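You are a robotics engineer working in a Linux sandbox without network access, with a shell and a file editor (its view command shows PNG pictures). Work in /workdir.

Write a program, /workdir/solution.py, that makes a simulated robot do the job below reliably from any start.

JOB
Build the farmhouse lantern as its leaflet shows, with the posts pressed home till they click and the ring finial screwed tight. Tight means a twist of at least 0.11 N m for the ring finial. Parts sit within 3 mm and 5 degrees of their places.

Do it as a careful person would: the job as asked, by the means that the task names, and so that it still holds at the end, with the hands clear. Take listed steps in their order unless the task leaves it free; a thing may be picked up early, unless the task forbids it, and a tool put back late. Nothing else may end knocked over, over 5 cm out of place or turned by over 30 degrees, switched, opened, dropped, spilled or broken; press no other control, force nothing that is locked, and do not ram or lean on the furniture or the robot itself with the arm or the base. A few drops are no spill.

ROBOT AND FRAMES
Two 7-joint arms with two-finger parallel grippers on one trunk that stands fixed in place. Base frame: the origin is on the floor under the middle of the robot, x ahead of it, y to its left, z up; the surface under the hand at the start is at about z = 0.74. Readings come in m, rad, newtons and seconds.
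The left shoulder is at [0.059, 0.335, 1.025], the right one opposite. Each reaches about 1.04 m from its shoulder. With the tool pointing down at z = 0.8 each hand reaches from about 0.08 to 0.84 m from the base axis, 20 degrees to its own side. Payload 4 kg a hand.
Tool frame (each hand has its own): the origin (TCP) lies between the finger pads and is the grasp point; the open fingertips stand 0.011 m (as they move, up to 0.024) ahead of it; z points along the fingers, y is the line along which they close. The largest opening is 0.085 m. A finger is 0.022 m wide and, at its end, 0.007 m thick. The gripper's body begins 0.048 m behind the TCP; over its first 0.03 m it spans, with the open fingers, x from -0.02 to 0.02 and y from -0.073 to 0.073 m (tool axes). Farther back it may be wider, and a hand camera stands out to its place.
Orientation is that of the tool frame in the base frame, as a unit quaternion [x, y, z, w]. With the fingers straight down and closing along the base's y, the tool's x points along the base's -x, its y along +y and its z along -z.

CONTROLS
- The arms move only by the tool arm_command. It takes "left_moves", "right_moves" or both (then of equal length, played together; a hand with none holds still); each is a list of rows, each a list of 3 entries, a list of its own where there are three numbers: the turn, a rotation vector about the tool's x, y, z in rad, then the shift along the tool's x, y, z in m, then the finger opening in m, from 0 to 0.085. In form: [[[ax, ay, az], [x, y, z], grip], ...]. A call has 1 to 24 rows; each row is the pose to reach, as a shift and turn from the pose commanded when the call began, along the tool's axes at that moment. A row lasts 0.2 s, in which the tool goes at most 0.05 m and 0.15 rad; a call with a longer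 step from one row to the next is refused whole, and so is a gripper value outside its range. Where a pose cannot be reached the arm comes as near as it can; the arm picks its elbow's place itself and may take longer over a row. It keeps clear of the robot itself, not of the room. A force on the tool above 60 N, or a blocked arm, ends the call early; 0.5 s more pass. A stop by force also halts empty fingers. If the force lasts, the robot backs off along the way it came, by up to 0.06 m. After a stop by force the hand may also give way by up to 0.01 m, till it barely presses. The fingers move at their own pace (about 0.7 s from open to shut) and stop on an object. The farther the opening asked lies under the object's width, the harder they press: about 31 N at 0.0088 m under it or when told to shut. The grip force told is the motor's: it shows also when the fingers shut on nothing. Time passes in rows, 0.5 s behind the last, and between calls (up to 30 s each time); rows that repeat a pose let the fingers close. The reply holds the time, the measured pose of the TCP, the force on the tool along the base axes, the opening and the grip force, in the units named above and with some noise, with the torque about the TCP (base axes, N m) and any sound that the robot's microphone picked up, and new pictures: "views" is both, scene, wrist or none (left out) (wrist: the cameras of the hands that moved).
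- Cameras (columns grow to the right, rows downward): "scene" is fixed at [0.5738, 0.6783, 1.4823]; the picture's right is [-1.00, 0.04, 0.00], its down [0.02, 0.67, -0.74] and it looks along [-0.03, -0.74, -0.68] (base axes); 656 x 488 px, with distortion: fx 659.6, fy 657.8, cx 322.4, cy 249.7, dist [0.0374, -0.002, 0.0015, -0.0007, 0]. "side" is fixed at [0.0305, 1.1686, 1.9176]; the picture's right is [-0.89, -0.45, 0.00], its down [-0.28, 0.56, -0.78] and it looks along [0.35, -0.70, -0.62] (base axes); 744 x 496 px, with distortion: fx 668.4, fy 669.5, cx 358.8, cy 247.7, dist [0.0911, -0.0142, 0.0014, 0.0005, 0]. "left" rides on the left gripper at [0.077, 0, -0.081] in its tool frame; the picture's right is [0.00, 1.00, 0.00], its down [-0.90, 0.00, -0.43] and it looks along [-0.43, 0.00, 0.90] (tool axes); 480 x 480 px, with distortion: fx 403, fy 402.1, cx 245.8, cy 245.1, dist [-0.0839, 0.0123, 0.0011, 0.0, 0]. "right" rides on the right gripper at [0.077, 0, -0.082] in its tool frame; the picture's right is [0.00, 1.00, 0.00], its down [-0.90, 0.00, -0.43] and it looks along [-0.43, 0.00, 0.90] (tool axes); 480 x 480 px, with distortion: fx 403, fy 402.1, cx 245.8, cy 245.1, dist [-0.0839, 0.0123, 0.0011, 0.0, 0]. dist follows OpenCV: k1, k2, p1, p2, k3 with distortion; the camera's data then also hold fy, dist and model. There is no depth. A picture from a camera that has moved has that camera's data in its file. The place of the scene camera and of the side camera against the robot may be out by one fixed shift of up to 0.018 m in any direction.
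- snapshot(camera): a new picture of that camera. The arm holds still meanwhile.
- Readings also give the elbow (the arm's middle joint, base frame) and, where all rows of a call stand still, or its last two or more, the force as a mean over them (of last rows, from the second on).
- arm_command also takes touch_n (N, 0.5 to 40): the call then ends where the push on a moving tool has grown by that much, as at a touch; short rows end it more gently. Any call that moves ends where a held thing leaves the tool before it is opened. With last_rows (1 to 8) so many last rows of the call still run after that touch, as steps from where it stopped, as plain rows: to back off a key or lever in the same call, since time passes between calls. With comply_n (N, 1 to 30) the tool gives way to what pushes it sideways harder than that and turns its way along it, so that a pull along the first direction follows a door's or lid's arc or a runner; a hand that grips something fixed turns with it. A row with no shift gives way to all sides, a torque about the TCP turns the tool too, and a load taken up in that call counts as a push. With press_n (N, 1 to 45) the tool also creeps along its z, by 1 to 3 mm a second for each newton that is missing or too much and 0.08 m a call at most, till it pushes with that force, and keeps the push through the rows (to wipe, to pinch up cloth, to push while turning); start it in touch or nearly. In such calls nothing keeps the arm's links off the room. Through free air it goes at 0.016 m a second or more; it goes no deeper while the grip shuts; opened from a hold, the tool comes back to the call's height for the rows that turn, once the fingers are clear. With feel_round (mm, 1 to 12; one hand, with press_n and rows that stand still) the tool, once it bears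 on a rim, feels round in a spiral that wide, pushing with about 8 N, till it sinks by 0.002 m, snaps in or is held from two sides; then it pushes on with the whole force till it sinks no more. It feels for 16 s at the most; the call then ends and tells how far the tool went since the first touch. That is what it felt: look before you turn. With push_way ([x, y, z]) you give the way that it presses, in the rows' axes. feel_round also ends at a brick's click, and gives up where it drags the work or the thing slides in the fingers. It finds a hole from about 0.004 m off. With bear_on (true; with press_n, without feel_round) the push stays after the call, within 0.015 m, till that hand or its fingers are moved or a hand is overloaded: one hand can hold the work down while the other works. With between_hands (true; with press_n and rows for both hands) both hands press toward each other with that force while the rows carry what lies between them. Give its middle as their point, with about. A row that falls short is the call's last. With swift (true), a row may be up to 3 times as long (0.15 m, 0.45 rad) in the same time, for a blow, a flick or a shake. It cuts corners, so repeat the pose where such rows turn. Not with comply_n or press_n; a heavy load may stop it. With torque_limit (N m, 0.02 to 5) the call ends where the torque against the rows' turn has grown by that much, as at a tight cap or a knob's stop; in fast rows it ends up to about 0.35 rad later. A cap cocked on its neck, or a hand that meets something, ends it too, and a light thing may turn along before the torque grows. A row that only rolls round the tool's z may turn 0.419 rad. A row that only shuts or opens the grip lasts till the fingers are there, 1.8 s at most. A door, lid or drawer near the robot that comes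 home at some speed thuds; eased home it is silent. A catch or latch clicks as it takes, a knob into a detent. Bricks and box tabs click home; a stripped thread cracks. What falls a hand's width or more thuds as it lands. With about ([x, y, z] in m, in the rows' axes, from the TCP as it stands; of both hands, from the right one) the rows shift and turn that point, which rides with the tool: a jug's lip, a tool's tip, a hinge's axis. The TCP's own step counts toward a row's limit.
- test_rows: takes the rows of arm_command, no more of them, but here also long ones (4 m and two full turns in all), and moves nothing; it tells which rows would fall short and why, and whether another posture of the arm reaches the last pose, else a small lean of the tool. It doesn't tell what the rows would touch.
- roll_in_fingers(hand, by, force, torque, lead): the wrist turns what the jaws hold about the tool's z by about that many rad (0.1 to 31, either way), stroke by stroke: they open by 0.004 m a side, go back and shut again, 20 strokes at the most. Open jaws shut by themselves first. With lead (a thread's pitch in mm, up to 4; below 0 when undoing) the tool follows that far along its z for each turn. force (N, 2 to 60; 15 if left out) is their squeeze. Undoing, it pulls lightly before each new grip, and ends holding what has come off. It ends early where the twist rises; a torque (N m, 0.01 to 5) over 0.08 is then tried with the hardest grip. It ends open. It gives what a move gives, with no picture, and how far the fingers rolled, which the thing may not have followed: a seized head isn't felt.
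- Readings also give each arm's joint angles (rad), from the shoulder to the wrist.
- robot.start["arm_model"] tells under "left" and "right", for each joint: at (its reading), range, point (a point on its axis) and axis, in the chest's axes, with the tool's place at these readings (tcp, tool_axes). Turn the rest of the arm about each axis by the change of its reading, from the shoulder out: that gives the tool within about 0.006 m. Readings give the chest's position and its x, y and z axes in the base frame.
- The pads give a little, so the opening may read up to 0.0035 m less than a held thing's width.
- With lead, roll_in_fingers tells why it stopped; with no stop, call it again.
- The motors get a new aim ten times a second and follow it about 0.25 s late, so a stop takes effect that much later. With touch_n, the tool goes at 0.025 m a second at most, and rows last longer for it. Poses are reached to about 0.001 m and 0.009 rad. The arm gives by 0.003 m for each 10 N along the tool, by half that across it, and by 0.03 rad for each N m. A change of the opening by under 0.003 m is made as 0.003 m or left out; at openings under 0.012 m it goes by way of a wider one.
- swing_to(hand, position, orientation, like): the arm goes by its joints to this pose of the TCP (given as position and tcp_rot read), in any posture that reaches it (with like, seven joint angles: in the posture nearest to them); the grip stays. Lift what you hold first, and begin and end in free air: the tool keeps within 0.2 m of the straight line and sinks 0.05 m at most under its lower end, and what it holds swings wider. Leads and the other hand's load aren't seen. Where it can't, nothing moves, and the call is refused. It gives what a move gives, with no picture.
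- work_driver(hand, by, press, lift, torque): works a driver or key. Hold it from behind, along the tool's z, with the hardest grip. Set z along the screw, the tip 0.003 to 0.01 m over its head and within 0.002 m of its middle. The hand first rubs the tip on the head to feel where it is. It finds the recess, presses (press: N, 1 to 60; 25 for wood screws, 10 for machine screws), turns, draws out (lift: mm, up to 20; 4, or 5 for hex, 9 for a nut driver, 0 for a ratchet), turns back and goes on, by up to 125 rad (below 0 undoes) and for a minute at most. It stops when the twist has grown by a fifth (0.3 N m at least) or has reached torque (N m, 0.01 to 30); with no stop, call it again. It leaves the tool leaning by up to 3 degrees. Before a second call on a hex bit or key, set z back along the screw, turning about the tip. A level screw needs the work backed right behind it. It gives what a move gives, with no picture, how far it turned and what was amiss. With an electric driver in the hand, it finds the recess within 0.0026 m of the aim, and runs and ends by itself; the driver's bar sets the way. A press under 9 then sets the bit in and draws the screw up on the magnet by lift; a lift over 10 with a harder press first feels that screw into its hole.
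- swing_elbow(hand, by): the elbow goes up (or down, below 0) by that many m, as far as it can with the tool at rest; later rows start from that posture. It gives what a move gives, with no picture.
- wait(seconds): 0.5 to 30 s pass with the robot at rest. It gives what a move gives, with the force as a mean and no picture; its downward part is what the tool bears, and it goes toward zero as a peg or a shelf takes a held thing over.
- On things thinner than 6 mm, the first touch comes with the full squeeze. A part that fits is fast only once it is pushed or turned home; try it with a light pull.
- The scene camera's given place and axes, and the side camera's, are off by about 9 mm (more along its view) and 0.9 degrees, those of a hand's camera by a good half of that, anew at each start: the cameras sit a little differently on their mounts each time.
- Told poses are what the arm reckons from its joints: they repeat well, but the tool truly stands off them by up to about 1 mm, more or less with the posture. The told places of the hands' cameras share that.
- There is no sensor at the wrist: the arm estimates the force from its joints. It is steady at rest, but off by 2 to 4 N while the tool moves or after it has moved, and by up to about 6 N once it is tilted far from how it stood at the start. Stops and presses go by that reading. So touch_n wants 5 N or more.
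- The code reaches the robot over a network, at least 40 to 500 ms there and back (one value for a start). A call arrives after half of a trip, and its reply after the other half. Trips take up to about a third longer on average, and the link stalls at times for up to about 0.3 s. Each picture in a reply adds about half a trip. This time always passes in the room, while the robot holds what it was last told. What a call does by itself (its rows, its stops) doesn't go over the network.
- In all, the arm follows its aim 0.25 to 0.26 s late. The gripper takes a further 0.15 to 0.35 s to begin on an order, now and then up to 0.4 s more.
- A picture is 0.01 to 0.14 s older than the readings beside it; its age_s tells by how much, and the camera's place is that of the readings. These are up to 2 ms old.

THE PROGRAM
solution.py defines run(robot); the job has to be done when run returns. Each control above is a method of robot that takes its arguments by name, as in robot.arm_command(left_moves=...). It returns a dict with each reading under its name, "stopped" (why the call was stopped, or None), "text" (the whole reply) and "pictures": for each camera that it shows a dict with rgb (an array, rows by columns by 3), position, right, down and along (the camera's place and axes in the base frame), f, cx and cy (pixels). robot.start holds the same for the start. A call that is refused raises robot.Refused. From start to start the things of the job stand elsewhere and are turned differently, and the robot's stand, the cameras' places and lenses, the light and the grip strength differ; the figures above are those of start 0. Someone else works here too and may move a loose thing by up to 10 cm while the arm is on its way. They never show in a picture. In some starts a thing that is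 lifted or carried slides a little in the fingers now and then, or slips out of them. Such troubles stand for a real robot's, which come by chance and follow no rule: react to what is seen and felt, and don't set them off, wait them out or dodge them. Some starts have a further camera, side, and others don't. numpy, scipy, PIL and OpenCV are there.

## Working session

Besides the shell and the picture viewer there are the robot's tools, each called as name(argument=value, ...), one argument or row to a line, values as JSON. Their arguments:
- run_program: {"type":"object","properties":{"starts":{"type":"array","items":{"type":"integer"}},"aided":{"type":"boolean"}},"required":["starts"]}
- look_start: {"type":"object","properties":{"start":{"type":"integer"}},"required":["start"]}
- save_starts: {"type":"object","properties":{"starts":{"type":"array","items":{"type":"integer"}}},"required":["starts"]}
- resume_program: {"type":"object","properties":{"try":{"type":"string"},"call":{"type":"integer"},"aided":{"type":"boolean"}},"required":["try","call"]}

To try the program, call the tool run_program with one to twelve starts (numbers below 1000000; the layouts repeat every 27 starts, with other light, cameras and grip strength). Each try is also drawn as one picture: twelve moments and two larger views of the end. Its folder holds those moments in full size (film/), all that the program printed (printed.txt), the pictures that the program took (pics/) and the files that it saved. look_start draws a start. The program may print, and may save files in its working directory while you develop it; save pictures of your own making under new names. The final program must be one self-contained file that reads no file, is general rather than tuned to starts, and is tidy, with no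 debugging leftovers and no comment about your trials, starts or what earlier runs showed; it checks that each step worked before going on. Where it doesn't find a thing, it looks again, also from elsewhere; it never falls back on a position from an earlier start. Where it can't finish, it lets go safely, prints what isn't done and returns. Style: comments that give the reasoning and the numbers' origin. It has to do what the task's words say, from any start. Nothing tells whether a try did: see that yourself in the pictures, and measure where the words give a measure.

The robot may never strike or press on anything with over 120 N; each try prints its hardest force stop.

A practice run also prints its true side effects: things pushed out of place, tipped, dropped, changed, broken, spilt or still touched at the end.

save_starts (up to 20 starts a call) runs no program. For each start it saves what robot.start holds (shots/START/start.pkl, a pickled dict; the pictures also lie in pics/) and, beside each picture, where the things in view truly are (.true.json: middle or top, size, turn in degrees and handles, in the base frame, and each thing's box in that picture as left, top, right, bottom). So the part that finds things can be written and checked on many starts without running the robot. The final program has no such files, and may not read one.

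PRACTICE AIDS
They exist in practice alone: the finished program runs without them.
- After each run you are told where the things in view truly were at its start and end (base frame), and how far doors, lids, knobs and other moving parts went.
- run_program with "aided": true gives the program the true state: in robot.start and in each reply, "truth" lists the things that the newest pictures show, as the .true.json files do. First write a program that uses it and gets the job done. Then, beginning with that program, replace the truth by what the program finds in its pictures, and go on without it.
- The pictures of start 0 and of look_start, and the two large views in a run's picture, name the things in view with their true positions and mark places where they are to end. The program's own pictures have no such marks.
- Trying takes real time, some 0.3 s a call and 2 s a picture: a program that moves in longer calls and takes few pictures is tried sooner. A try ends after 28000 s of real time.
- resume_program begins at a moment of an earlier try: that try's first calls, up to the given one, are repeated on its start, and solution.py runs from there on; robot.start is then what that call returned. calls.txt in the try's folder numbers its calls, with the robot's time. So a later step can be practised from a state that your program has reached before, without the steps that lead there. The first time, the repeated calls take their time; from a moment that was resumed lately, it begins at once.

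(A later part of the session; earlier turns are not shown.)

```bash
cd /workdir && cat src/j_job.py
```

```text
# ------------------------------------------------------------------------------------------
# The leaflet's steps
# ------------------------------------------------------------------------------------------

class Unfinished(Exception):
    """A step has failed too often."""


class Builder(Worker):
    TRIES = 8

    def __init__(self, robot):
        super().__init__(robot)
        self.seat = None          # the seat that is being filled
        self.hand = self.right    # the hand that set the last part in

    # -- trying again --

    def persist(self, what, step, *arguments, tries=TRIES):
        """Do a step; after a mishap put things in order and try again."""
        for attempt in range(tries):
            try:
                if attempt:
                    self.recover(attempt)
                result = step(*arguments)
                print(f"done: {what}")
                return result
            except Mishap as mishap:
                print(f"{what}: {mishap}")
        raise Unfinished(what)

    def check_hands(self):
        """A hand that carries nothing opens, lest it pull at what it was working on."""
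        for hand in self.hands:
            if hand.load and hand.opening < hand.load.width - 4.5 * MM:
                self.strike(hand.load)
            if not hand.load:
                hand.grip(max(hand.order, 24 * MM))

    def look_in_seat(self, views, bar):
        """A missing part may have dropped into its seat. The edges round an empty seat can match
        by 0.45, so a fit that poor counts only once the part has been seen nowhere else."""
        if self.seat.kind in self.scene.missing():
            part = Part(self.seat.kind, self.seat.T)
            self.scene.parts.append(part)
            if not self.gauge_free(part, self.seat, views, bar):
                self.scene.parts.remove(part)

    def recover(self, attempt):
        """Find out how things stand now."""
        scene = self.scene
        self.check_hands()
        if self.seat and attempt % 3 == 2:
            for part in scene.loose(self.seat.kind):
                self.strike(part)
        scene.wary = scene.base is None or bool(scene.missing())
        for hand in self.hands:
            self.get_clear(hand)
        if self.seat is None:
            return
        views = self.find_lantern()
        self.look_in_seat(views, 0.6)
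        self.search(scene.last_seen)
        self.look_in_seat(views, 0.4)
        for hand in self.hands:
            if hand.load and attempt % 3 == 0:
                with suppress(NoWay):
                    self.move_aside(hand.load)

    def leave_off(self):
        """Put down what is held, and take both hands out of the way."""
        for hand in self.hands:
            try:
                self.check_hands()
                if hand.load:
                    self.move_aside(hand.load)
            except Mishap as mishap:
                print(f"putting down: {mishap}")
        for hand in self.hands:
            try:
                if hand.load:
                    hand.glide(raised(hand.T, -0.3), step=2 * MM, touch_n=TOUCH)
                    self.let_go(hand, hand.opening + 12 * MM)
                self.park(hand)
            except Mishap as mishap:
                print(f"parking: {mishap}")

    # -- parts that are set in --

    def candidates(self, seat):
        """The loose parts for a seat. One that lies on the base is in the way of the others."""
        parts = self.scene.loose(seat.kind)
        if not parts:
            raise Mishap(f"no {seat.kind.name} is to be seen")
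        return [p for p in parts if np.abs(apply(inv(self.scene.base.T), p.middle)[:2]).max() < 68 * MM] or parts

    def fetch(self, seat):
        """Get a part into a hand, in a grip in which it can be set in."""
        scene, kind = self.scene, seat.kind
        straight = kind.entry - kind.early + 3 * MM
        for _ in range(3):
            for hand in self.hands:
                plan = hand.load and hand.load.kind is kind and held_plan(scene, hand, seat.goals, straight)
                if plan:
                    return plan
                if hand.load:
                    self.move_aside(hand.load)
            parts = self.candidates(seat)
            plan = best_plan(scene, self.hands, parts, kind.grasps, seat.goals, straight)
            if plan:
                self.approach(plan)
                self.watch(plan, seat, [plan.take.back, plan.take.up, plan.leave.up, plan.leave.back])
                self.take(plan)
                return plan
            plans = kind is not FINIAL and handover_plans(scene, self.hands, parts[0], seat.goals[0], straight)
            if plans:
                self.hand_over(*plans, seat)
            else:
                self.move_aside(parts[0])
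        raise Mishap(f"no hand can set the {kind.name} in")

    def bring(self, seat):
        """Fetch a part and set it into its seat, with the other hand looking on. If the part has
        slid far in the fingers on the way, the hand needs another stance."""
        for _ in range(3):
            plan = self.fetch(seat)
            hand = self.hand = plan.hand
            self.travel(hand, plan.leave.up.tools[-1], plan.leave.up.joints)
            if plan.take is None or hand.other.is_parked:
                self.watch(plan, seat, [plan.leave.up, plan.leave.back])
            self.align(plan.part, seat)
            if np.less(apart(inv(plan.part.local), plan.grasp.T), (8 * MM, 7 * DEG)).all():
                break
        self.insert(plan.part, seat)
        return plan

    def install(self, seat):
        part = next((p for p in self.scene.loose(seat.kind) if seat.holds(p.T)), None)
        if part is None:
            plan = self.bring(seat)
            part = plan.part
            self.let_go(plan.hand, plan.leave.opening)
            if not self.gauge_free(part, seat, [plan.hand.look(), plan.hand.other.look()]):
                self.lose(part, f"the {part.kind.name} isn't at its seat")
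            if not seat.holds(part.T):
                raise Mishap(f"the {part.kind.name} doesn't sit right")
        self.count_in(part, seat)
        return part

    def fit_part(self, what, kind, anchor, offset):
        self.seat = Seat(kind, anchor, offset)
        return self.persist(what, self.install, self.seat)

    def centre_wreath(self, wreath):
        """The wreath lands anywhere in its play, which is as wide as the job allows. If it lies
        far to one side, push it in with the side of the shut fingers."""
        base = self.scene.base
        seat = Seat(WREATH, base, np.eye(4))
        for _ in range(3):
            off = (wreath.T - base.T)[:3, 3] * [1, 1, 0]
            if norm(off) < 1.4 * MM:
                return
            # The wreath's radius and half a finger's width, with the fingertips 3 mm over the base.
            there = base.T[:3, 3] + unit(off) * (45 + 11) * MM + (3 * MM + fingertip(0)) * Z
            away = unit(off) * (norm(off) + 4 * MM)
            turns = np.array([(side, skew) for side in (0, 180) for skew in (0, 10, -10)])
            tools = [tool_pose(there + away, heading(off) + (side + skew) * DEG, 0.0) for side, skew in turns]
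            hand = self.reach_in(tools, np.abs(turns[:, 1]) / 10, 0.0, self.hand)
            start = hand.aim
            hand.glide(shift(-away) @ start, step=1 * MM, touch_n=TOUCH)
            hand.glide(start, step=4 * MM)
            self.get_clear(hand)
            hand.grip(WIDE_OPEN)
            self.gauge_free(wreath, seat, [hand.look(), hand.other.look()])
            self.count_in(wreath, seat)

    def press_home(self, post, clicks):
        """A post slides in the fingers before its catch takes, so push on its top with the
        fingertips, astride the dowel. The hand leans a little, so that a known edge of the
        tips bears, and that edge goes over the post's axis; more lean makes the wrist give."""
        if self.line.clicks > clicks:
            return
        top, opening = apply(post.T, (POST_LENGTH + 4) * MM * Z), 12 * MM
        turns = np.array([(yaw, lean) for yaw in range(-90, 91, 15) for lean in (3, 6, 9, 12, 16)])
        tools = [tool_pose(top, yaw * DEG, lean * DEG) @ shift(9.5 * MM, 0, -fingertip(opening)) for yaw, lean in turns]
        hand = self.reach_in(tools, (turns[:, 1] / 6) ** 2, opening, self.hand)
        above = hand.aim
        touched = hand.glide(raised(above, -16 * MM), step=1 * MM, touch_n=TOUCH)
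        for force in (26, 38):
            # The catch takes at about 16 N. The post has 2 mm to go; a hand that went further has slid off.
            if touched and self.line.clicks == clicks and hand.T[2, 3] > above[2, 3] - 9 * MM:
                hand.press(force, rows=8)
        hand.glide(raised(hand.T, 45 * MM), step=10 * MM)
        if self.line.clicks == clicks:
            raise Mishap("the post doesn't click")

    # -- the finial --

    ROUND_RING = 60 * MM     # an opening that clears the ring, which is 43 mm across
    STROKE_END = 100 * DEG   # of the wrist's roll, whose ends are at 175 degrees either way
    # The twist reads -0.1 to 0.25 N m while the finial runs free, so 0.42 is at least 0.17 N m: well
    # over the 0.11 asked for, and well under the 0.8 that the thread bears. The loose lantern would
    # turn along at 0.2 N m; pressed onto the board with 25 N it holds about 0.7.
    TIGHT, HOLD_DOWN = 0.42, 25

    def clear_round_base(self):
        """Move what lies so near the base that no hand could get at it once the lantern is up."""
        scene = self.scene
        lantern = Body([Solid(box(68, 68, -24, POST_LENGTH + 20), box(25, 25, 200, 220))], scene.base.T)
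        bodies = scene.obstacles(*scene.parts) + [lantern]
        for part in [p for p in scene.parts if p.kind in (ROOF, DISC, FINIAL)]:
            sites = (Site(hand, part.kind, part.kind.grasps, part.T, 20 * MM, bodies) for hand in self.hands)
            stances = (site.best(g) for site in sites for g in range(len(site.grasps)))
            if part.host or not any(stance and stance.cost < 6 for stance in stances):
                self.move_aside(part)

    def straddle(self, finial, seat):
        """Lower open fingers over the ring, with the other hand looking on from the side. Returns the first."""
        sites = [Site(hand, FINIAL, ASTRIDE, finial.T, 0.0, self.scene.obstacles(finial), cant=2) for hand in self.hands]
        plans = [Plan(site.hand, finial, grasp, site.best(g), site.best(g)) for site in sites for g, grasp in enumerate(ASTRIDE) if site.best(g)]
        plan = min(plans, key=lambda plan: plan.take.cost, default=None)
        if plan is None:
            raise Mishap("no hand reaches the ring from above")
        self.approach(plan)
        self.watch(plan, seat, [plan.take.back])
        if plan.hand.glide(plan.take.back.tools[0], step=5 * MM, touch_n=TOUCH + 2):
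            raise Mishap("the fingers met something on the way to the ring")
        return plan.hand

    def look_at_ring(self, hand, finial, seat):
        """Open, roll the wrist back by half a turn, and see how the ring stands."""
        hand.grip(self.ROUND_RING)
        hand.note_aim(None)
        if hand.rolled > 25 * DEG:
            hand.roll(-np.pi, 20 * DEG)
        caught = seat.to_go(finial.T) < seat.CAUGHT
        if not (self.gauge_free(finial, seat, [hand.look(), hand.other.look()]) and seat.holds(finial.T)):
            if caught:
                raise Mishap("the finial can't be made out")
            self.lose(finial, "the finial doesn't stand on the stud")

    @staticmethod
    def square_up(hand, finial, seat, higher):
        """Set the fingers square to the ring. Their tips would be only 1.8 mm over its foot, so a little higher."""
        tool = min((seat.home(finial.T) @ grasp.T for grasp in ASTRIDE), key=lambda T: apart(T, hand.T)[1])
        hand.glide(hand.eased(raised(tool, higher), finial.middle, 8 * DEG), step=4 * MM, turn_step=0.14)

    def stands_firm(self, hand):
        """The twist reads too unsteadily in a move, so turn on in small steps and read it at rest.
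        From its seat the finial takes 18 degrees to come tight."""
        hand.press(self.HOLD_DOWN)
        for _ in range(6):
            if hand.twist < self.TIGHT:
                hand.roll(4 * DEG, 2 * DEG, press_n=self.HOLD_DOWN)
        return hand.twist >= self.TIGHT

    def wring(self, hand, force):
        """Grip the ring, bear down and turn to the end of the stroke. True if it came tight before."""
        hand.grip(0.0)
        if not 4 * MM < hand.opening < 10 * MM:
            raise Mishap("the fingers didn't shut on the ring")
        hand.press(force)
        tight, limit = False, 0.3 if force == self.HOLD_DOWN else 0.45
        for _ in range(5):
            if hand.rolled < self.STROKE_END - 2 * DEG and not tight:
                stopped = hand.roll(min(self.STROKE_END - hand.rolled, 120 * DEG), 5 * DEG, press_n=force, torque_limit=limit)
                tight = (stopped or hand.twist > limit) and self.stands_firm(hand)
        # A light press, so that the fingers don't dive when they open. It leaves the commanded pose 5 mm deep.
        hand.press(7)
        hand.grip(self.ROUND_RING)
        hand.play([raised(hand.aim, 5 * MM)])
        return tight

    def screw_on(self, seat):
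        """Half a turn at a time. The thread is started under a light push. While the finial runs
        free, the fingers stay 12 mm apart and drive the ring like a fork, which puts no side load
        on the loose roof. For the last two strokes or so they grip it and hold the lantern down."""
        finial = (self.scene.fitted(FINIAL) or [self.install(seat)])[0]
        hand = self.straddle(finial, seat)
        self.look_at_ring(hand, finial, seat)
        to_go = seat.LENGTH
        for stroke in range(24):
            to_go = min(to_go, seat.to_go(finial.T))
            caught, forked = to_go < seat.CAUGHT, 1.2 * MM < to_go < seat.CAUGHT
            self.square_up(hand, finial, seat, (3 if forked else 1) * MM)
            start, lag, tight = hand.rolled, 13 * DEG * forked, False   # the ring's play in the fork
            if forked:
                hand.grip(12 * MM)
                hand.roll(self.STROKE_END - start, 12 * DEG)
            else:
                tight = self.wring(hand, self.HOLD_DOWN if caught else 7 if stroke < 4 else 15)
            to_go -= caught * seat.LEAD * max(hand.rolled - start - lag, 0.0) / (2 * np.pi)
            yaw = yaw_of(inv(seat.T) @ hand.T @ inv(ASTRIDE[0].T)) + lag
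            finial.local = inv(self.scene.base.T) @ seat.T @ upright((max(to_go, 0.0) - seat.LENGTH) * Z, yaw)
            self.look_at_ring(hand, finial, seat)
            if tight and seat.to_go(finial.T) > 1 * MM:
                raise Mishap("the finial jams before it is down on the disc")
            if tight:
                self.get_clear(hand)
                return
        raise Mishap("the finial isn't tight")

    def build(self):
        self.persist("finding the parts", self.survey)
        base = self.scene.base
        holder = self.fit_part("candle holder", HOLDER, base, shift(-12 * MM * Z))
        wreath = self.fit_part("wreath", WREATH, holder, shift(12 * MM * Z))
        self.persist("centring the wreath", self.centre_wreath, wreath)
        self.fit_part("candle", CANDLE, holder, shift(4 * MM * Z))
        with suppress(Unfinished):
            self.persist("making room round the base", self.clear_round_base, tries=3)
        # Far ones first, so that no hand has to reach over what stands already.
        for number, (x, y) in enumerate(CORNERS, 1):
            clicks = self.line.clicks
            post = self.fit_part(f"post {number}", POST, base, shift(x * MM, y * MM, 0))
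            self.persist(f"pressing post {number} home", self.press_home, post, clicks)
        for number, side in enumerate((0, -90, 90, 180), 1):
            self.fit_part(f"panel {number}", PANEL, base, turn(side * DEG * Z) @ shift(PITCH * MM * X))
        frame = self.fit_part("top frame", FRAME, base, shift(POST_LENGTH * MM * Z))
        roof = self.fit_part("roof", ROOF, frame, shift(4 * MM * Z))
        self.fit_part("disc", DISC, roof, shift(DISC_SEAT * MM * Z))
        self.seat = Thread(FINIAL, roof, shift(((DISC_SEAT + 10) * MM + Thread.LENGTH) * Z))
        self.persist("ring finial", self.screw_on, self.seat)


def run(robot):
    builder = Builder(robot)
    try:
        builder.build()
        print("The lantern is built.")
    except Unfinished as step:
        print(f"Not done: {step}, and the steps after it.")
    builder.leave_off()
```

```bash
cd /workdir && cat src/h_align.py src/f_scene.py
```

```text
# ------------------------------------------------------------------------------------------
# Measuring a part against the lantern
# ------------------------------------------------------------------------------------------

class Seat:
    """Where a part belongs: at an offset from the part that carries it."""

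    def __init__(self, kind, anchor, offset):
        self.kind, self.anchor, self.offset = kind, anchor, offset

    @property
    def T(self):
        return self.anchor.T @ self.offset

    @property
    def goals(self):
        """The poses at which a hand may leave the part."""
        return [raised(self.T, self.kind.early)]

    def home(self, T):
        """Of the poses that are right for the part, the one most like this."""
        return self.kind.nearest(self.T, T)

    def guesses(self, T):
        """The poses from which to fit a part that was left like this, the likeliest first."""
        return [T]

    def error(self, T):
        return inv(self.home(T)) @ T

    def holds(self, T):
        """Whether a part at this pose sits right: within the job's 3 mm and 5 degrees, less what a fit may err."""
        error = self.error(T)
        return norm(error[:2, 3]) < max(2.5 * MM, self.kind.play + 1.5 * MM) and abs(error[2, 3]) < 2.8 * MM and norm(rotvec(error)) < 4.5 * DEG


class Thread(Seat):
    """The start of the stud's thread. It takes the finial at any turn, and leads it down from there."""

    LENGTH, LEAD = 5.9 * MM, 1 * MM
    CAUGHT = LENGTH - 0.8 * MM   # further down than a fit may err

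    @property
    def goals(self):
        return [self.T @ turn(Z * yaw * DEG) for yaw in range(0, 180, 15)]

    def home(self, T):
        local = inv(self.T) @ T
        return self.T @ upright(np.clip(local[2, 3], -self.LENGTH, 0) * Z, yaw_of(local))

    def guesses(self, T):
        """The fit finds the ring only from within 5 degrees, and a free finial may have spun on."""
        return [T @ turn(Z * yaw * DEG) for yaw in sorted(range(-88, 89, 8), key=abs)]

    def to_go(self, T):
        """How far the finial's foot is above the disc."""
        return self.LENGTH + (inv(self.T) @ T)[2, 3]


SLIP = [1 * DEG, 4 * DEG, 1 * DEG], [3 * MM, 0.6 * MM, 4 * MM]   # the pads leave three ways to slide


class Gauge:
    """Fits a part and the lantern together to the pictures of both hands. Each camera then
    measures the one against the other, so that errors in its own pose all but cancel, and the
    second camera supplies the depth that the first one lacks. A held part is sought near a
    grip (the tool's pose, and the part's in it); any other at its seat, turned like near."""

    def __init__(self, scene, seat, part, grip=None, near=None):
        self.scene, self.seat, self.part = scene, seat, part
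        self.base = Unknown(scene.levelled(scene.base.T), [0.1 * DEG, 0.1 * DEG, 2 * DEG], [3 * MM, 3 * MM, 1.5 * MM])
        self.chains = {scene.base: [self.base]}
        for other in sorted(scene.fitted(POST, FRAME, ROOF, DISC, seat.anchor.kind), key=lambda p: p.T[2, 3]):
            if other is not part:
                play = other.kind.play
                sigmas = [0.1 * DEG, 0.1 * DEG, play / (50 * MM)], [play, play, 0.3 * MM]
                self.chains[other] = self.chains[other.anchor] + [inv(other.anchor.T) @ other.T, Unknown(np.eye(4), *sigmas)]
        self.seat_chain = self.chains[seat.anchor] + [seat.offset]
        self.chains[part] = ([grip[0], Unknown(np.eye(4), *SLIP), grip[1]] if grip else
                             self.seat_chain + [inv(seat.T) @ seat.home(near), Unknown(np.eye(4), 3 * DEG, 3 * MM)])

    @property
    def grip(self):
        return product(self.chains[self.part][1:])

    def sights(self, views, only=None):
        """The sights of each part. The first view's told pose sets the frame."""
        eyes = [backwards(views[0].chain)] + [backwards(shaken(view, 0.15 * DEG, 1.2 * MM)) for view in views[1:]]
        bodies = {part: Body(part.kind.shape.solids, product(self.chains.get(part, [part.T]))) for part in self.scene.parts}
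        return {part: [Sight(view, part.kind.shape, eye + chain, [body for p, body in bodies.items() if p is not part])
                       for view, eye in zip(views, eyes)]
                for part, chain in self.chains.items() if only is None or part in only}

    def doubt(self, views):
        """How well these views would tell the part's feet from where they have to go."""
        shown = self.sights(views, [self.part, self.seat.anchor] + self.scene.fitted(POST, DISC))
        return doubt(sum(shown.values(), []), backwards(self.seat_chain) + self.chains[self.part], self.part.kind.feet)

    def measure(self, views, reach):
        """Fit, and tell how well the part and the lantern agree with the pictures. The lantern
        gets a wide search even where the part is to have only a narrow one."""
        shown = self.sights(views)
        own = shown.pop(self.part)
        rest = sum(shown.values(), [])
        if reach < 5:
            fit(rest, (7, 5, 3))
        fit(rest + own, np.geomspace(reach, 1.5, 7))
        self.agreement, self.lantern = agreement(own), agreement(rest)
        return self

    def adopt(self):
        """Take the result over into the scene."""
        self.scene.base.local = self.base.T
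        for part, chain in self.chains.items():
            T = product(chain[1:])
            if part is self.part:
                part.local = T if part.host else product(chain)
            elif part.host:
                part.local = upright([*T[:2, 3], part.local[2, 3]], yaw_of(T))


def slid_grips(views, part, grip, count):
    """The grips that fit two views best after a slide between the pads, along them and round
    their middle. Long edges look the same after a slide, so a fit alone would stay where it
    started; here all slides are tried, on the slope of the pictures across the part's edges."""
    tool = views[0].chain[0]
    down = unit(-tool[2, :3] * [1, 0, 1])
    turns = np.r_[0:12:1.5, 12:45:3, 45:95:5][:None if part.kind is FINIAL else 14] * DEG
    turns = np.r_[-turns[:0:-1], turns]
    moves = np.array([along * down + aside * np.cross(Y, down) for along in np.arange(-9, 36, 1.5) for aside in np.arange(-12, 13, 1.5)]) * MM
    scores = np.zeros((len(turns), len(moves)))
    for view in views:
        eye = inv(view.T) @ tool
        slope = np.dstack([cv2.Sobel(np.log(view.image.mean(2) + 25), -1, *way) / 8 for way in ((1, 0), (0, 1))])
        # The steepest slope nearby, in each of 8 directions.
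        maps = [grown(np.abs(slope @ level(k * np.pi / 8)[:2]).astype(np.float32), 2) for k in range(8)]
        maps = np.dstack([np.clip(maps[k] - 0.5 * maps[k - 4], 0, 0.03) for k in range(8)])
        for k, angle in enumerate(turns):
            turned = turn(Y * angle) @ grip
            sight = Sight(view, part.kind.shape, [eye @ shift(10 * MM * down) @ turned])
            if len(sight.samples):
                sight.lay_out()
                some = slice(0, None, len(sight.samples) // 100 + 1)
                pixels = view.pixels(apply(eye, apply(turned, sight.samples[some, :3]) + moves[:, None]))
                columns, rows = np.rint(pixels).astype(int).clip(0, view.size - 1).transpose(2, 0, 1)
                found = maps[rows, columns, np.rint(heading(sight.normal[some]) * 8 / np.pi).astype(int) % 8] * view.inside(pixels)
                scores[k] += found @ sight.vote[some] / (sight.vote[some].sum() + 8)
    grips = []
    for k, m in zip(*np.unravel_index(np.argsort(-scores, axis=None)[:400], scores.shape)):
        T = shift(moves[m]) @ turn(Y * turns[k]) @ grip
        if all(norm(apply(T, part.kind.shape.corners) - apply(other, part.kind.shape.corners)).max() > 5 * MM for other in grips):
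            grips.append(T)
    return grips[:count]


# ------------------------------------------------------------------------------------------
# What is known of the table
# ------------------------------------------------------------------------------------------

class Part:
    """One part. Its pose is kept relative to its host: the hand that holds it, the base that it
    is fitted to, or nothing while it lies loose."""

    def __init__(self, kind, T):
        self.kind, self.host, self.local = kind, None, T
        self.width = 0.0      # between the pads, when it was taken
        self.anchor = None    # the part that carries it, once it is fitted

    @property
    def T(self):
        return self.local if self.host is None else self.host.T @ self.local

    @property
    def middle(self):
        return apply(self.T, self.kind.shape.middle)

    def pass_to(self, host):
        self.local = self.T if host is None else inv(host.T) @ self.T
        self.host = host

    def body(self):
        return Body(self.kind.shape.solids, self.T)


def board_shape():
    """Origin: the middle of the top face. Its rear edge merges with the leaflet's foot."""
    s = Shape()
    s.solid(box(165, 420, -9, 0))
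    s.edge((-165, -420, 0), (-165, 420, 0), Z, -X)
    for side in (1, -1):
        s.edge((-165, side * 420, 0), (165, side * 420, 0), Z, side * Y)
    return s


BOARD = board_shape()
# Round the board: the table, the leaflet on its stand behind it, and the wall to its right.
TABLE = [Solid(box(520, 900, -60, -9))]
LEAFLET = [Solid(box(100, 215, -9, -3, 268), box(15, 215, 250, 260, 353))]
WALL = [Solid(box(1000, 50, -100, 1500, 0, -660))]
# On the board: a pin, and two rails, on which loose parts may lie askew.
FIXTURES = [Solid(circle(3, 0, -130, -118, 8), circle(3, 8.5, -130, -118, 8))] + [Solid(box(35, 4, 0, 8, 75, y)) for y in (-281, -389)]
TRUNK = [Solid(box(200, 450, 0, 900))]
UNSEEN = [Solid(box(330, 700, 0, 160))]   # as high as a post in its rack
# The racks hold posts and panels by their lowest 16 mm, and the disc lies on a block.
STANDS = {POST: [Solid(box(18, 18, -16, 0))], PANEL: [Solid(box(12, 55, 0, 15))], DISC: [Solid(box(14, 14, -8, 0))]}
LIFTED = {POST: 4 * MM, DISC: 8 * MM}
KIT = [(FRAME, 1), (ROOF, 1), (WREATH, 1), (CANDLE, 1), (PANEL, 4), (POST, 4), (HOLDER, 1), (DISC, 1), (FINIAL, 1)]


def shaken(view, turn_sigma=0.08 * DEG, shift_sigma=0.6 * MM):
    """A view's chain with the error of the arm's told pose as an unknown."""
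    return [view.chain[0], Unknown(np.eye(4), turn_sigma, shift_sigma)] + view.chain[1:]


class Scene:
    # Silhouette and edges score up to 1 each. Together, parts in place score 1.3 to 2, or less when
    # half hidden; a part of another kind scores up to 1.3, and chance fits stay under 0.95.
    SURE, LIKELY, POSSIBLE = 1.45, 1.15, 0.95
    CELL = 0.05

    def __init__(self, table_height):
        self.board = shift(0.6, 0, table_height + 9 * MM)
        self.base = None
        self.parts, self.stands = [], []
        self.wary, self.last_seen = True, None

    def loose(self, kind=None):
        return [p for p in self.parts if p.host is None and p is not self.base and kind in (None, p.kind)]

    def fitted(self, *kinds):
        return [p for p in self.parts if p.host is self.base and (p.kind in kinds or not kinds)]

    def missing(self):
        return [kind for kind, count in KIT if sum(p.kind is kind for p in self.parts) < count]

    def others(self, *but):
        return [p.body() for p in self.parts if p not in but]

    def obstacles(self, *but):
        """All that a hand has to keep off. While a part is missing it may be anywhere on the table."""
        return ([Body(p.kind.shape.solids, p.T, 2 * MM if p.host is None else 0) for p in self.parts if p not in but]
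                + [Body(TABLE + BOARD.solids, self.board), Body(LEAFLET, self.board, 8 * MM), Body(WALL, self.board, 20 * MM),
                   Body(FIXTURES, self.board, 1.5 * MM), Body(TRUNK, np.eye(4))] + self.stands + [Body(UNSEEN, self.board)] * self.wary)

    def scans(self, views, kind, *but):
        known = self.others(*but) + ([Body(LEAFLET, self.board)] if self.base else [])
        return [Scan(view, kind.colour, known) for view in views]

    def resting(self, kind, T):
        """The pose, moved up or down to lie on the board or the table."""
        corners = apply(T, kind.shape.corners)
        on_board = (np.abs(apply(inv(self.board), corners)[:, :2]) < BOARD.corners.max(0)[:2]).all(1) | (self.base is None)
        lift = (self.board[2, 3] - np.where(on_board, 0, 9 * MM) - corners[:, 2]).max()
        return raised(T, lift + (LIFTED.get(kind, 0) if tilt_of(T) < 0.3 else 0))

    def guesses(self, kind, scans, rests, centre, radius):
        """Where the silhouettes of a kind fit the views best, over all places and turns."""
        shape, found = kind.shape, []
        steps = np.arange(-radius, radius + 1e-6, self.CELL)
        cells = [centre + [x, y, 0] for x in steps for y in steps if 0.25 < centre[0] + x < self.board[0, 3] + 0.35]
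        for rest in rests:
            lying = rest @ shift(-shape.middle)
            period = 2 * np.pi if tilt_of(rest) > 0.3 else 2 * np.pi / kind.turns if kind.turns else 1e-3
            # Turn in steps that move the outermost point by 5 mm.
            count = int(np.ceil(period * norm(apply(lying, shape.corners)[:, :2]).max() / (5 * MM)))
            for cell in cells:
                first = self.resting(kind, upright(cell) @ lying)
                for scan in scans:
                    if scan.promising(shape, first, 0.6 * self.CELL):
                        turned = [turn_about(cell, Z * period * k / count) @ first for k in range(count)]
                        found += sorted((scan.slide(shape, T, 0.6 * self.CELL) for T in turned), key=lambda f: -f[0])[:2]
        distinct = []
        for score, T in sorted(found, key=lambda f: -f[0]):
            if score > 0.25 and all(not self.alike(kind, T, other) for other in distinct):
                distinct.append(T)
        return distinct

    @staticmethod
    def alike(kind, A, B, distance=8 * MM, angle=20 * DEG):
        return norm(apply(A, kind.shape.middle) - apply(B, kind.shape.middle)) < distance and apart(kind.nearest(A, B), B)[1] < angle

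    def fitting(self, kind, T, views, others, spread, lean):
        """Fit a loose part's edges, starting from a guess. Returns its pose and the agreement."""
        middle = apply(T, kind.shape.middle)
        moved = Unknown(shift(middle), [lean, lean, 10 * DEG], [spread, spread, 0.7 * MM + lean * 0.02])
        chain = [moved, shift(-middle) @ T]
        sights = [Sight(view, kind.shape, backwards(shaken(view)) + chain, others) for view in views]
        sights = [sight for sight in sights if len(sight.samples) > 10]
        if not sights:
            return T, 0.0
        first = np.clip(max(1.2 * spread * s.view.focal[0] / norm(s.view.T[:3, 3] - middle) for s in sights), 4, 20)
        fit(sights, np.geomspace(first, 1.5, 8))
        return product(chain), agreement(sights, 1.5)

    def refine(self, kind, T, views, but=(), spread=5 * MM):
        """The best fit near a guess. Most parts lie flat, so a fit that is free to tilt has to be
        clearly better. Edges that run side by side can trap a fit, so a poor one starts anew."""
        others, middle = self.others(*but), apply(T, kind.shape.middle)
        best = self.fitting(kind, T, views, others, spread, spread * 1.2 * DEG / MM)
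        down = min((rest[2, :3] for rest in kind.rests), key=lambda up: angle_between(T[:3, :3] @ up, Z))
        flat = self.resting(kind, turn_about(middle, rotvec(swing(T[:3, :3] @ down, Z))) @ T)
        if apart(flat, T)[1] < 12 * DEG and abs(apply(flat, kind.shape.middle) - middle)[2] < 8 * MM:
            bonus, radius = 0.06, norm((apply(flat, kind.shape.corners) - middle)[:, :2]).max()
            steps = [shift(4 * MM * np.array(way)) for way in ((0, 0, 0), X, -X, Y, -Y)]
            steps += [turn_about(middle, Z * by * MM / radius) for by in (5, -5, 10)]
            for step in steps:
                again = self.fitting(kind, step @ flat, views, others, min(spread, 3 * MM), 0.2 * DEG)
                if again[1] + bonus > best[1]:
                    best, bonus = again, -0.06
                if best[1] > 0.85:
                    break
        return best

    def gone(self, part, view):
        """Whether a view shows plainly that a part is not where it was."""
        score, share = verdict(self.scans([view], part.kind, part), part.kind.shape, part.T)
        return share > 0.6 and score < 0.2 and self.fitting(part.kind, part.T, [view], self.others(part), 2 * MM, 2 * DEG)[1] < 0.35

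    def seek(self, kind, views, bar, count=1, fallen=False):
        """The poses of up to so many parts of a kind that the views show and nothing accounts for."""
        rests = kind.rests if fallen or kind is FINIAL else kind.rests[:1]
        scans, judged = self.scans(views, kind), []
        for T in self.guesses(kind, scans, rests, self.board[:3, 3], 0.65)[:2 * count + 3]:
            T, edges = self.refine(kind, self.resting(kind, T), views)
            score, _ = verdict(scans, kind.shape, T)
            if score > 0.45 and edges > 0.35 and score + edges > bar:
                judged.append((score + edges, T))
        found, known = [], [p.T for p in self.parts if p.kind is kind]
        for _, T in sorted(judged, key=lambda j: -j[0]):
            if all(Room([Body(kind.shape.solids, other)]).gap(kind.shape.solids, T, MM) > -MM for other in known + found):
                found.append(T)
        return found[:count]

    def take_stock(self, views, bars=(SURE, LIKELY), fallen=False):
        """Add the parts that are missing and that the views show. Sure ones go first, and of those
        the large ones, so that their pixels are accounted for before the others are looked for."""
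        for bar in bars:
            for kind, count in KIT:
                lacking = count - sum(p.kind is kind for p in self.parts)
                if lacking:
                    self.parts += [Part(kind, T) for T in self.seek(kind, views, bar, lacking, fallen)]

    def levelled(self, T):
        """A pose of the base, set flat on the board, with its x axis the one that points ahead."""
        return upright([*T[:2, 3], self.board[2, 3] + 24 * MM], wrap(yaw_of(T), np.pi / 2))

    def calibrate(self, views):
        """Fit the base and both cameras' mounts together. Each view alone would let a mount's
        error pass for a shift of the base; views from several sides tell the two apart."""
        base = Unknown(self.levelled(self.base.T), [0.05 * DEG, 0.05 * DEG, 3 * DEG], [10 * MM, 10 * MM, 3 * MM])
        mounts = {view.hand: Unknown(view.hand.mount, 0.6 * DEG, 6 * MM) for view in views}
        for view in views:
            view.chain[1] = mounts[view.hand]
        sights = [Sight(view, BASE.shape, backwards(shaken(view, 0.03 * DEG, 0.3 * MM)) + [base]) for view in views]
        fit(sights, (20, 16, 12, 8, 6, 4, 3, 2, 2, 1.5))
        for view in views:
            view.hand.mount = view.chain[1] = mounts[view.hand].T
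        self.base.local = base.T
        return agreement(sights)

    def find_board(self, views):
        """The base stands near the middle of the board, squared to it."""
        board = Unknown(upright(self.base.T[:3, 3] - 24 * MM * Z, wrap(yaw_of(self.base.T), np.pi / 2)) @ shift(20 * MM * X),
                        [1e-4, 1e-4, 3 * DEG], [20 * MM, 20 * MM, 1e-4])
        fit([Sight(view, BOARD, backwards(shaken(view)) + [board]) for view in views], (25, 18, 12, 8, 5, 3, 2))
        self.board = board.T

    def lantern_guesses(self, views):
        """Poses from which to fit the lantern: where it was, round about there, since its many
        upright edges can trap a fit, and where its silhouette shows."""
        here, built = self.levelled(self.base.T), [self.base] + self.fitted()
        yield here
        yield from (here @ upright(10 * MM * level(k * np.pi / 3), yaw * DEG) for yaw in (0, -7, 7) for k in range(6))
        shape = Shape()
        for part in built:
            for solid in part.kind.shape.solids:
                shape.solid(apply(inv(self.base.T) @ part.T, solid.corners) / MM)
        kind = Kind("lantern", shape, "any", 4, [-Z])
        yield from self.guesses(kind, self.scans(views, kind, *built), [turn(Z * (yaw_of(here) - np.pi / 4))], here[:3, 3], 0.1)[:12]

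    def follow_lantern(self, views):
        """Fit the base anew, with all that is built on it. False if it isn't to be seen."""
        best, found = 0.65, None
        for guess in self.lantern_guesses(views):
            base = Unknown(self.levelled(guess), [0.05 * DEG, 0.05 * DEG, 5 * DEG], [10 * MM, 10 * MM, 1 * MM])
            chains = {self.base: [base], **{part: [base, part.local] for part in self.fitted()}}
            bodies = {part: Body(part.kind.shape.solids, product(chains.get(part, [part.T]))) for part in self.parts}
            eyes = [backwards(shaken(view)) for view in views]
            sights = [Sight(view, part.kind.shape, eye + chain, [body for p, body in bodies.items() if p is not part])
                      for part, chain in chains.items() if part.kind.colour == "white" for view, eye in zip(views, eyes)]
            fit(sights, np.geomspace(12, 1.5, 8))
            if agreement(sights) > best:
                best, found = agreement(sights), base.T
            if best > 0.8:
                break
        if found is not None:
            self.base.local = found
        return found is not None

    def bare_spots(self, view, count=3):
        """Places on the board with room round them, on which a picture shows nothing, not even a shadow's edge."""
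        grid = apply(self.board, [(x, y, 0) for x in np.arange(-0.12, 0.121, 0.02) for y in np.arange(-0.38, 0.381, 0.02)])
        room = Room(self.others() + self.stands + [Body(FIXTURES, self.board), Body([Solid(box(110, 110, -24, 200))], self.base.T)])
        room = room.distances(grid + 10 * MM * Z).min(1)
        light = cv2.GaussianBlur(np.log(view.image.mean(2) + 6), (0, 0), 1.0)
        edges = cv2.morphologyEx(light, cv2.MORPH_GRADIENT, np.ones((5, 5)))
        pixels = view.project(grid[:, None] + np.vstack([circle(r, 0, count=24) for r in (3, 8, 13, 18, 23)]) * MM)
        cost = sample(edges, pixels).max(1) / 0.03 + np.maximum(0.07 - room, 0) / 0.008 + np.maximum(grid[:, 0] - 0.6, 0) / 0.06
        spots = []
        for k in np.argsort(cost):
            if room[k] > 0.03 and view.inside(pixels[k]).all() and all(norm(grid[k] - spot) > 0.05 for spot in spots):
                spots.append(grid[k])
        return spots[:count]
```

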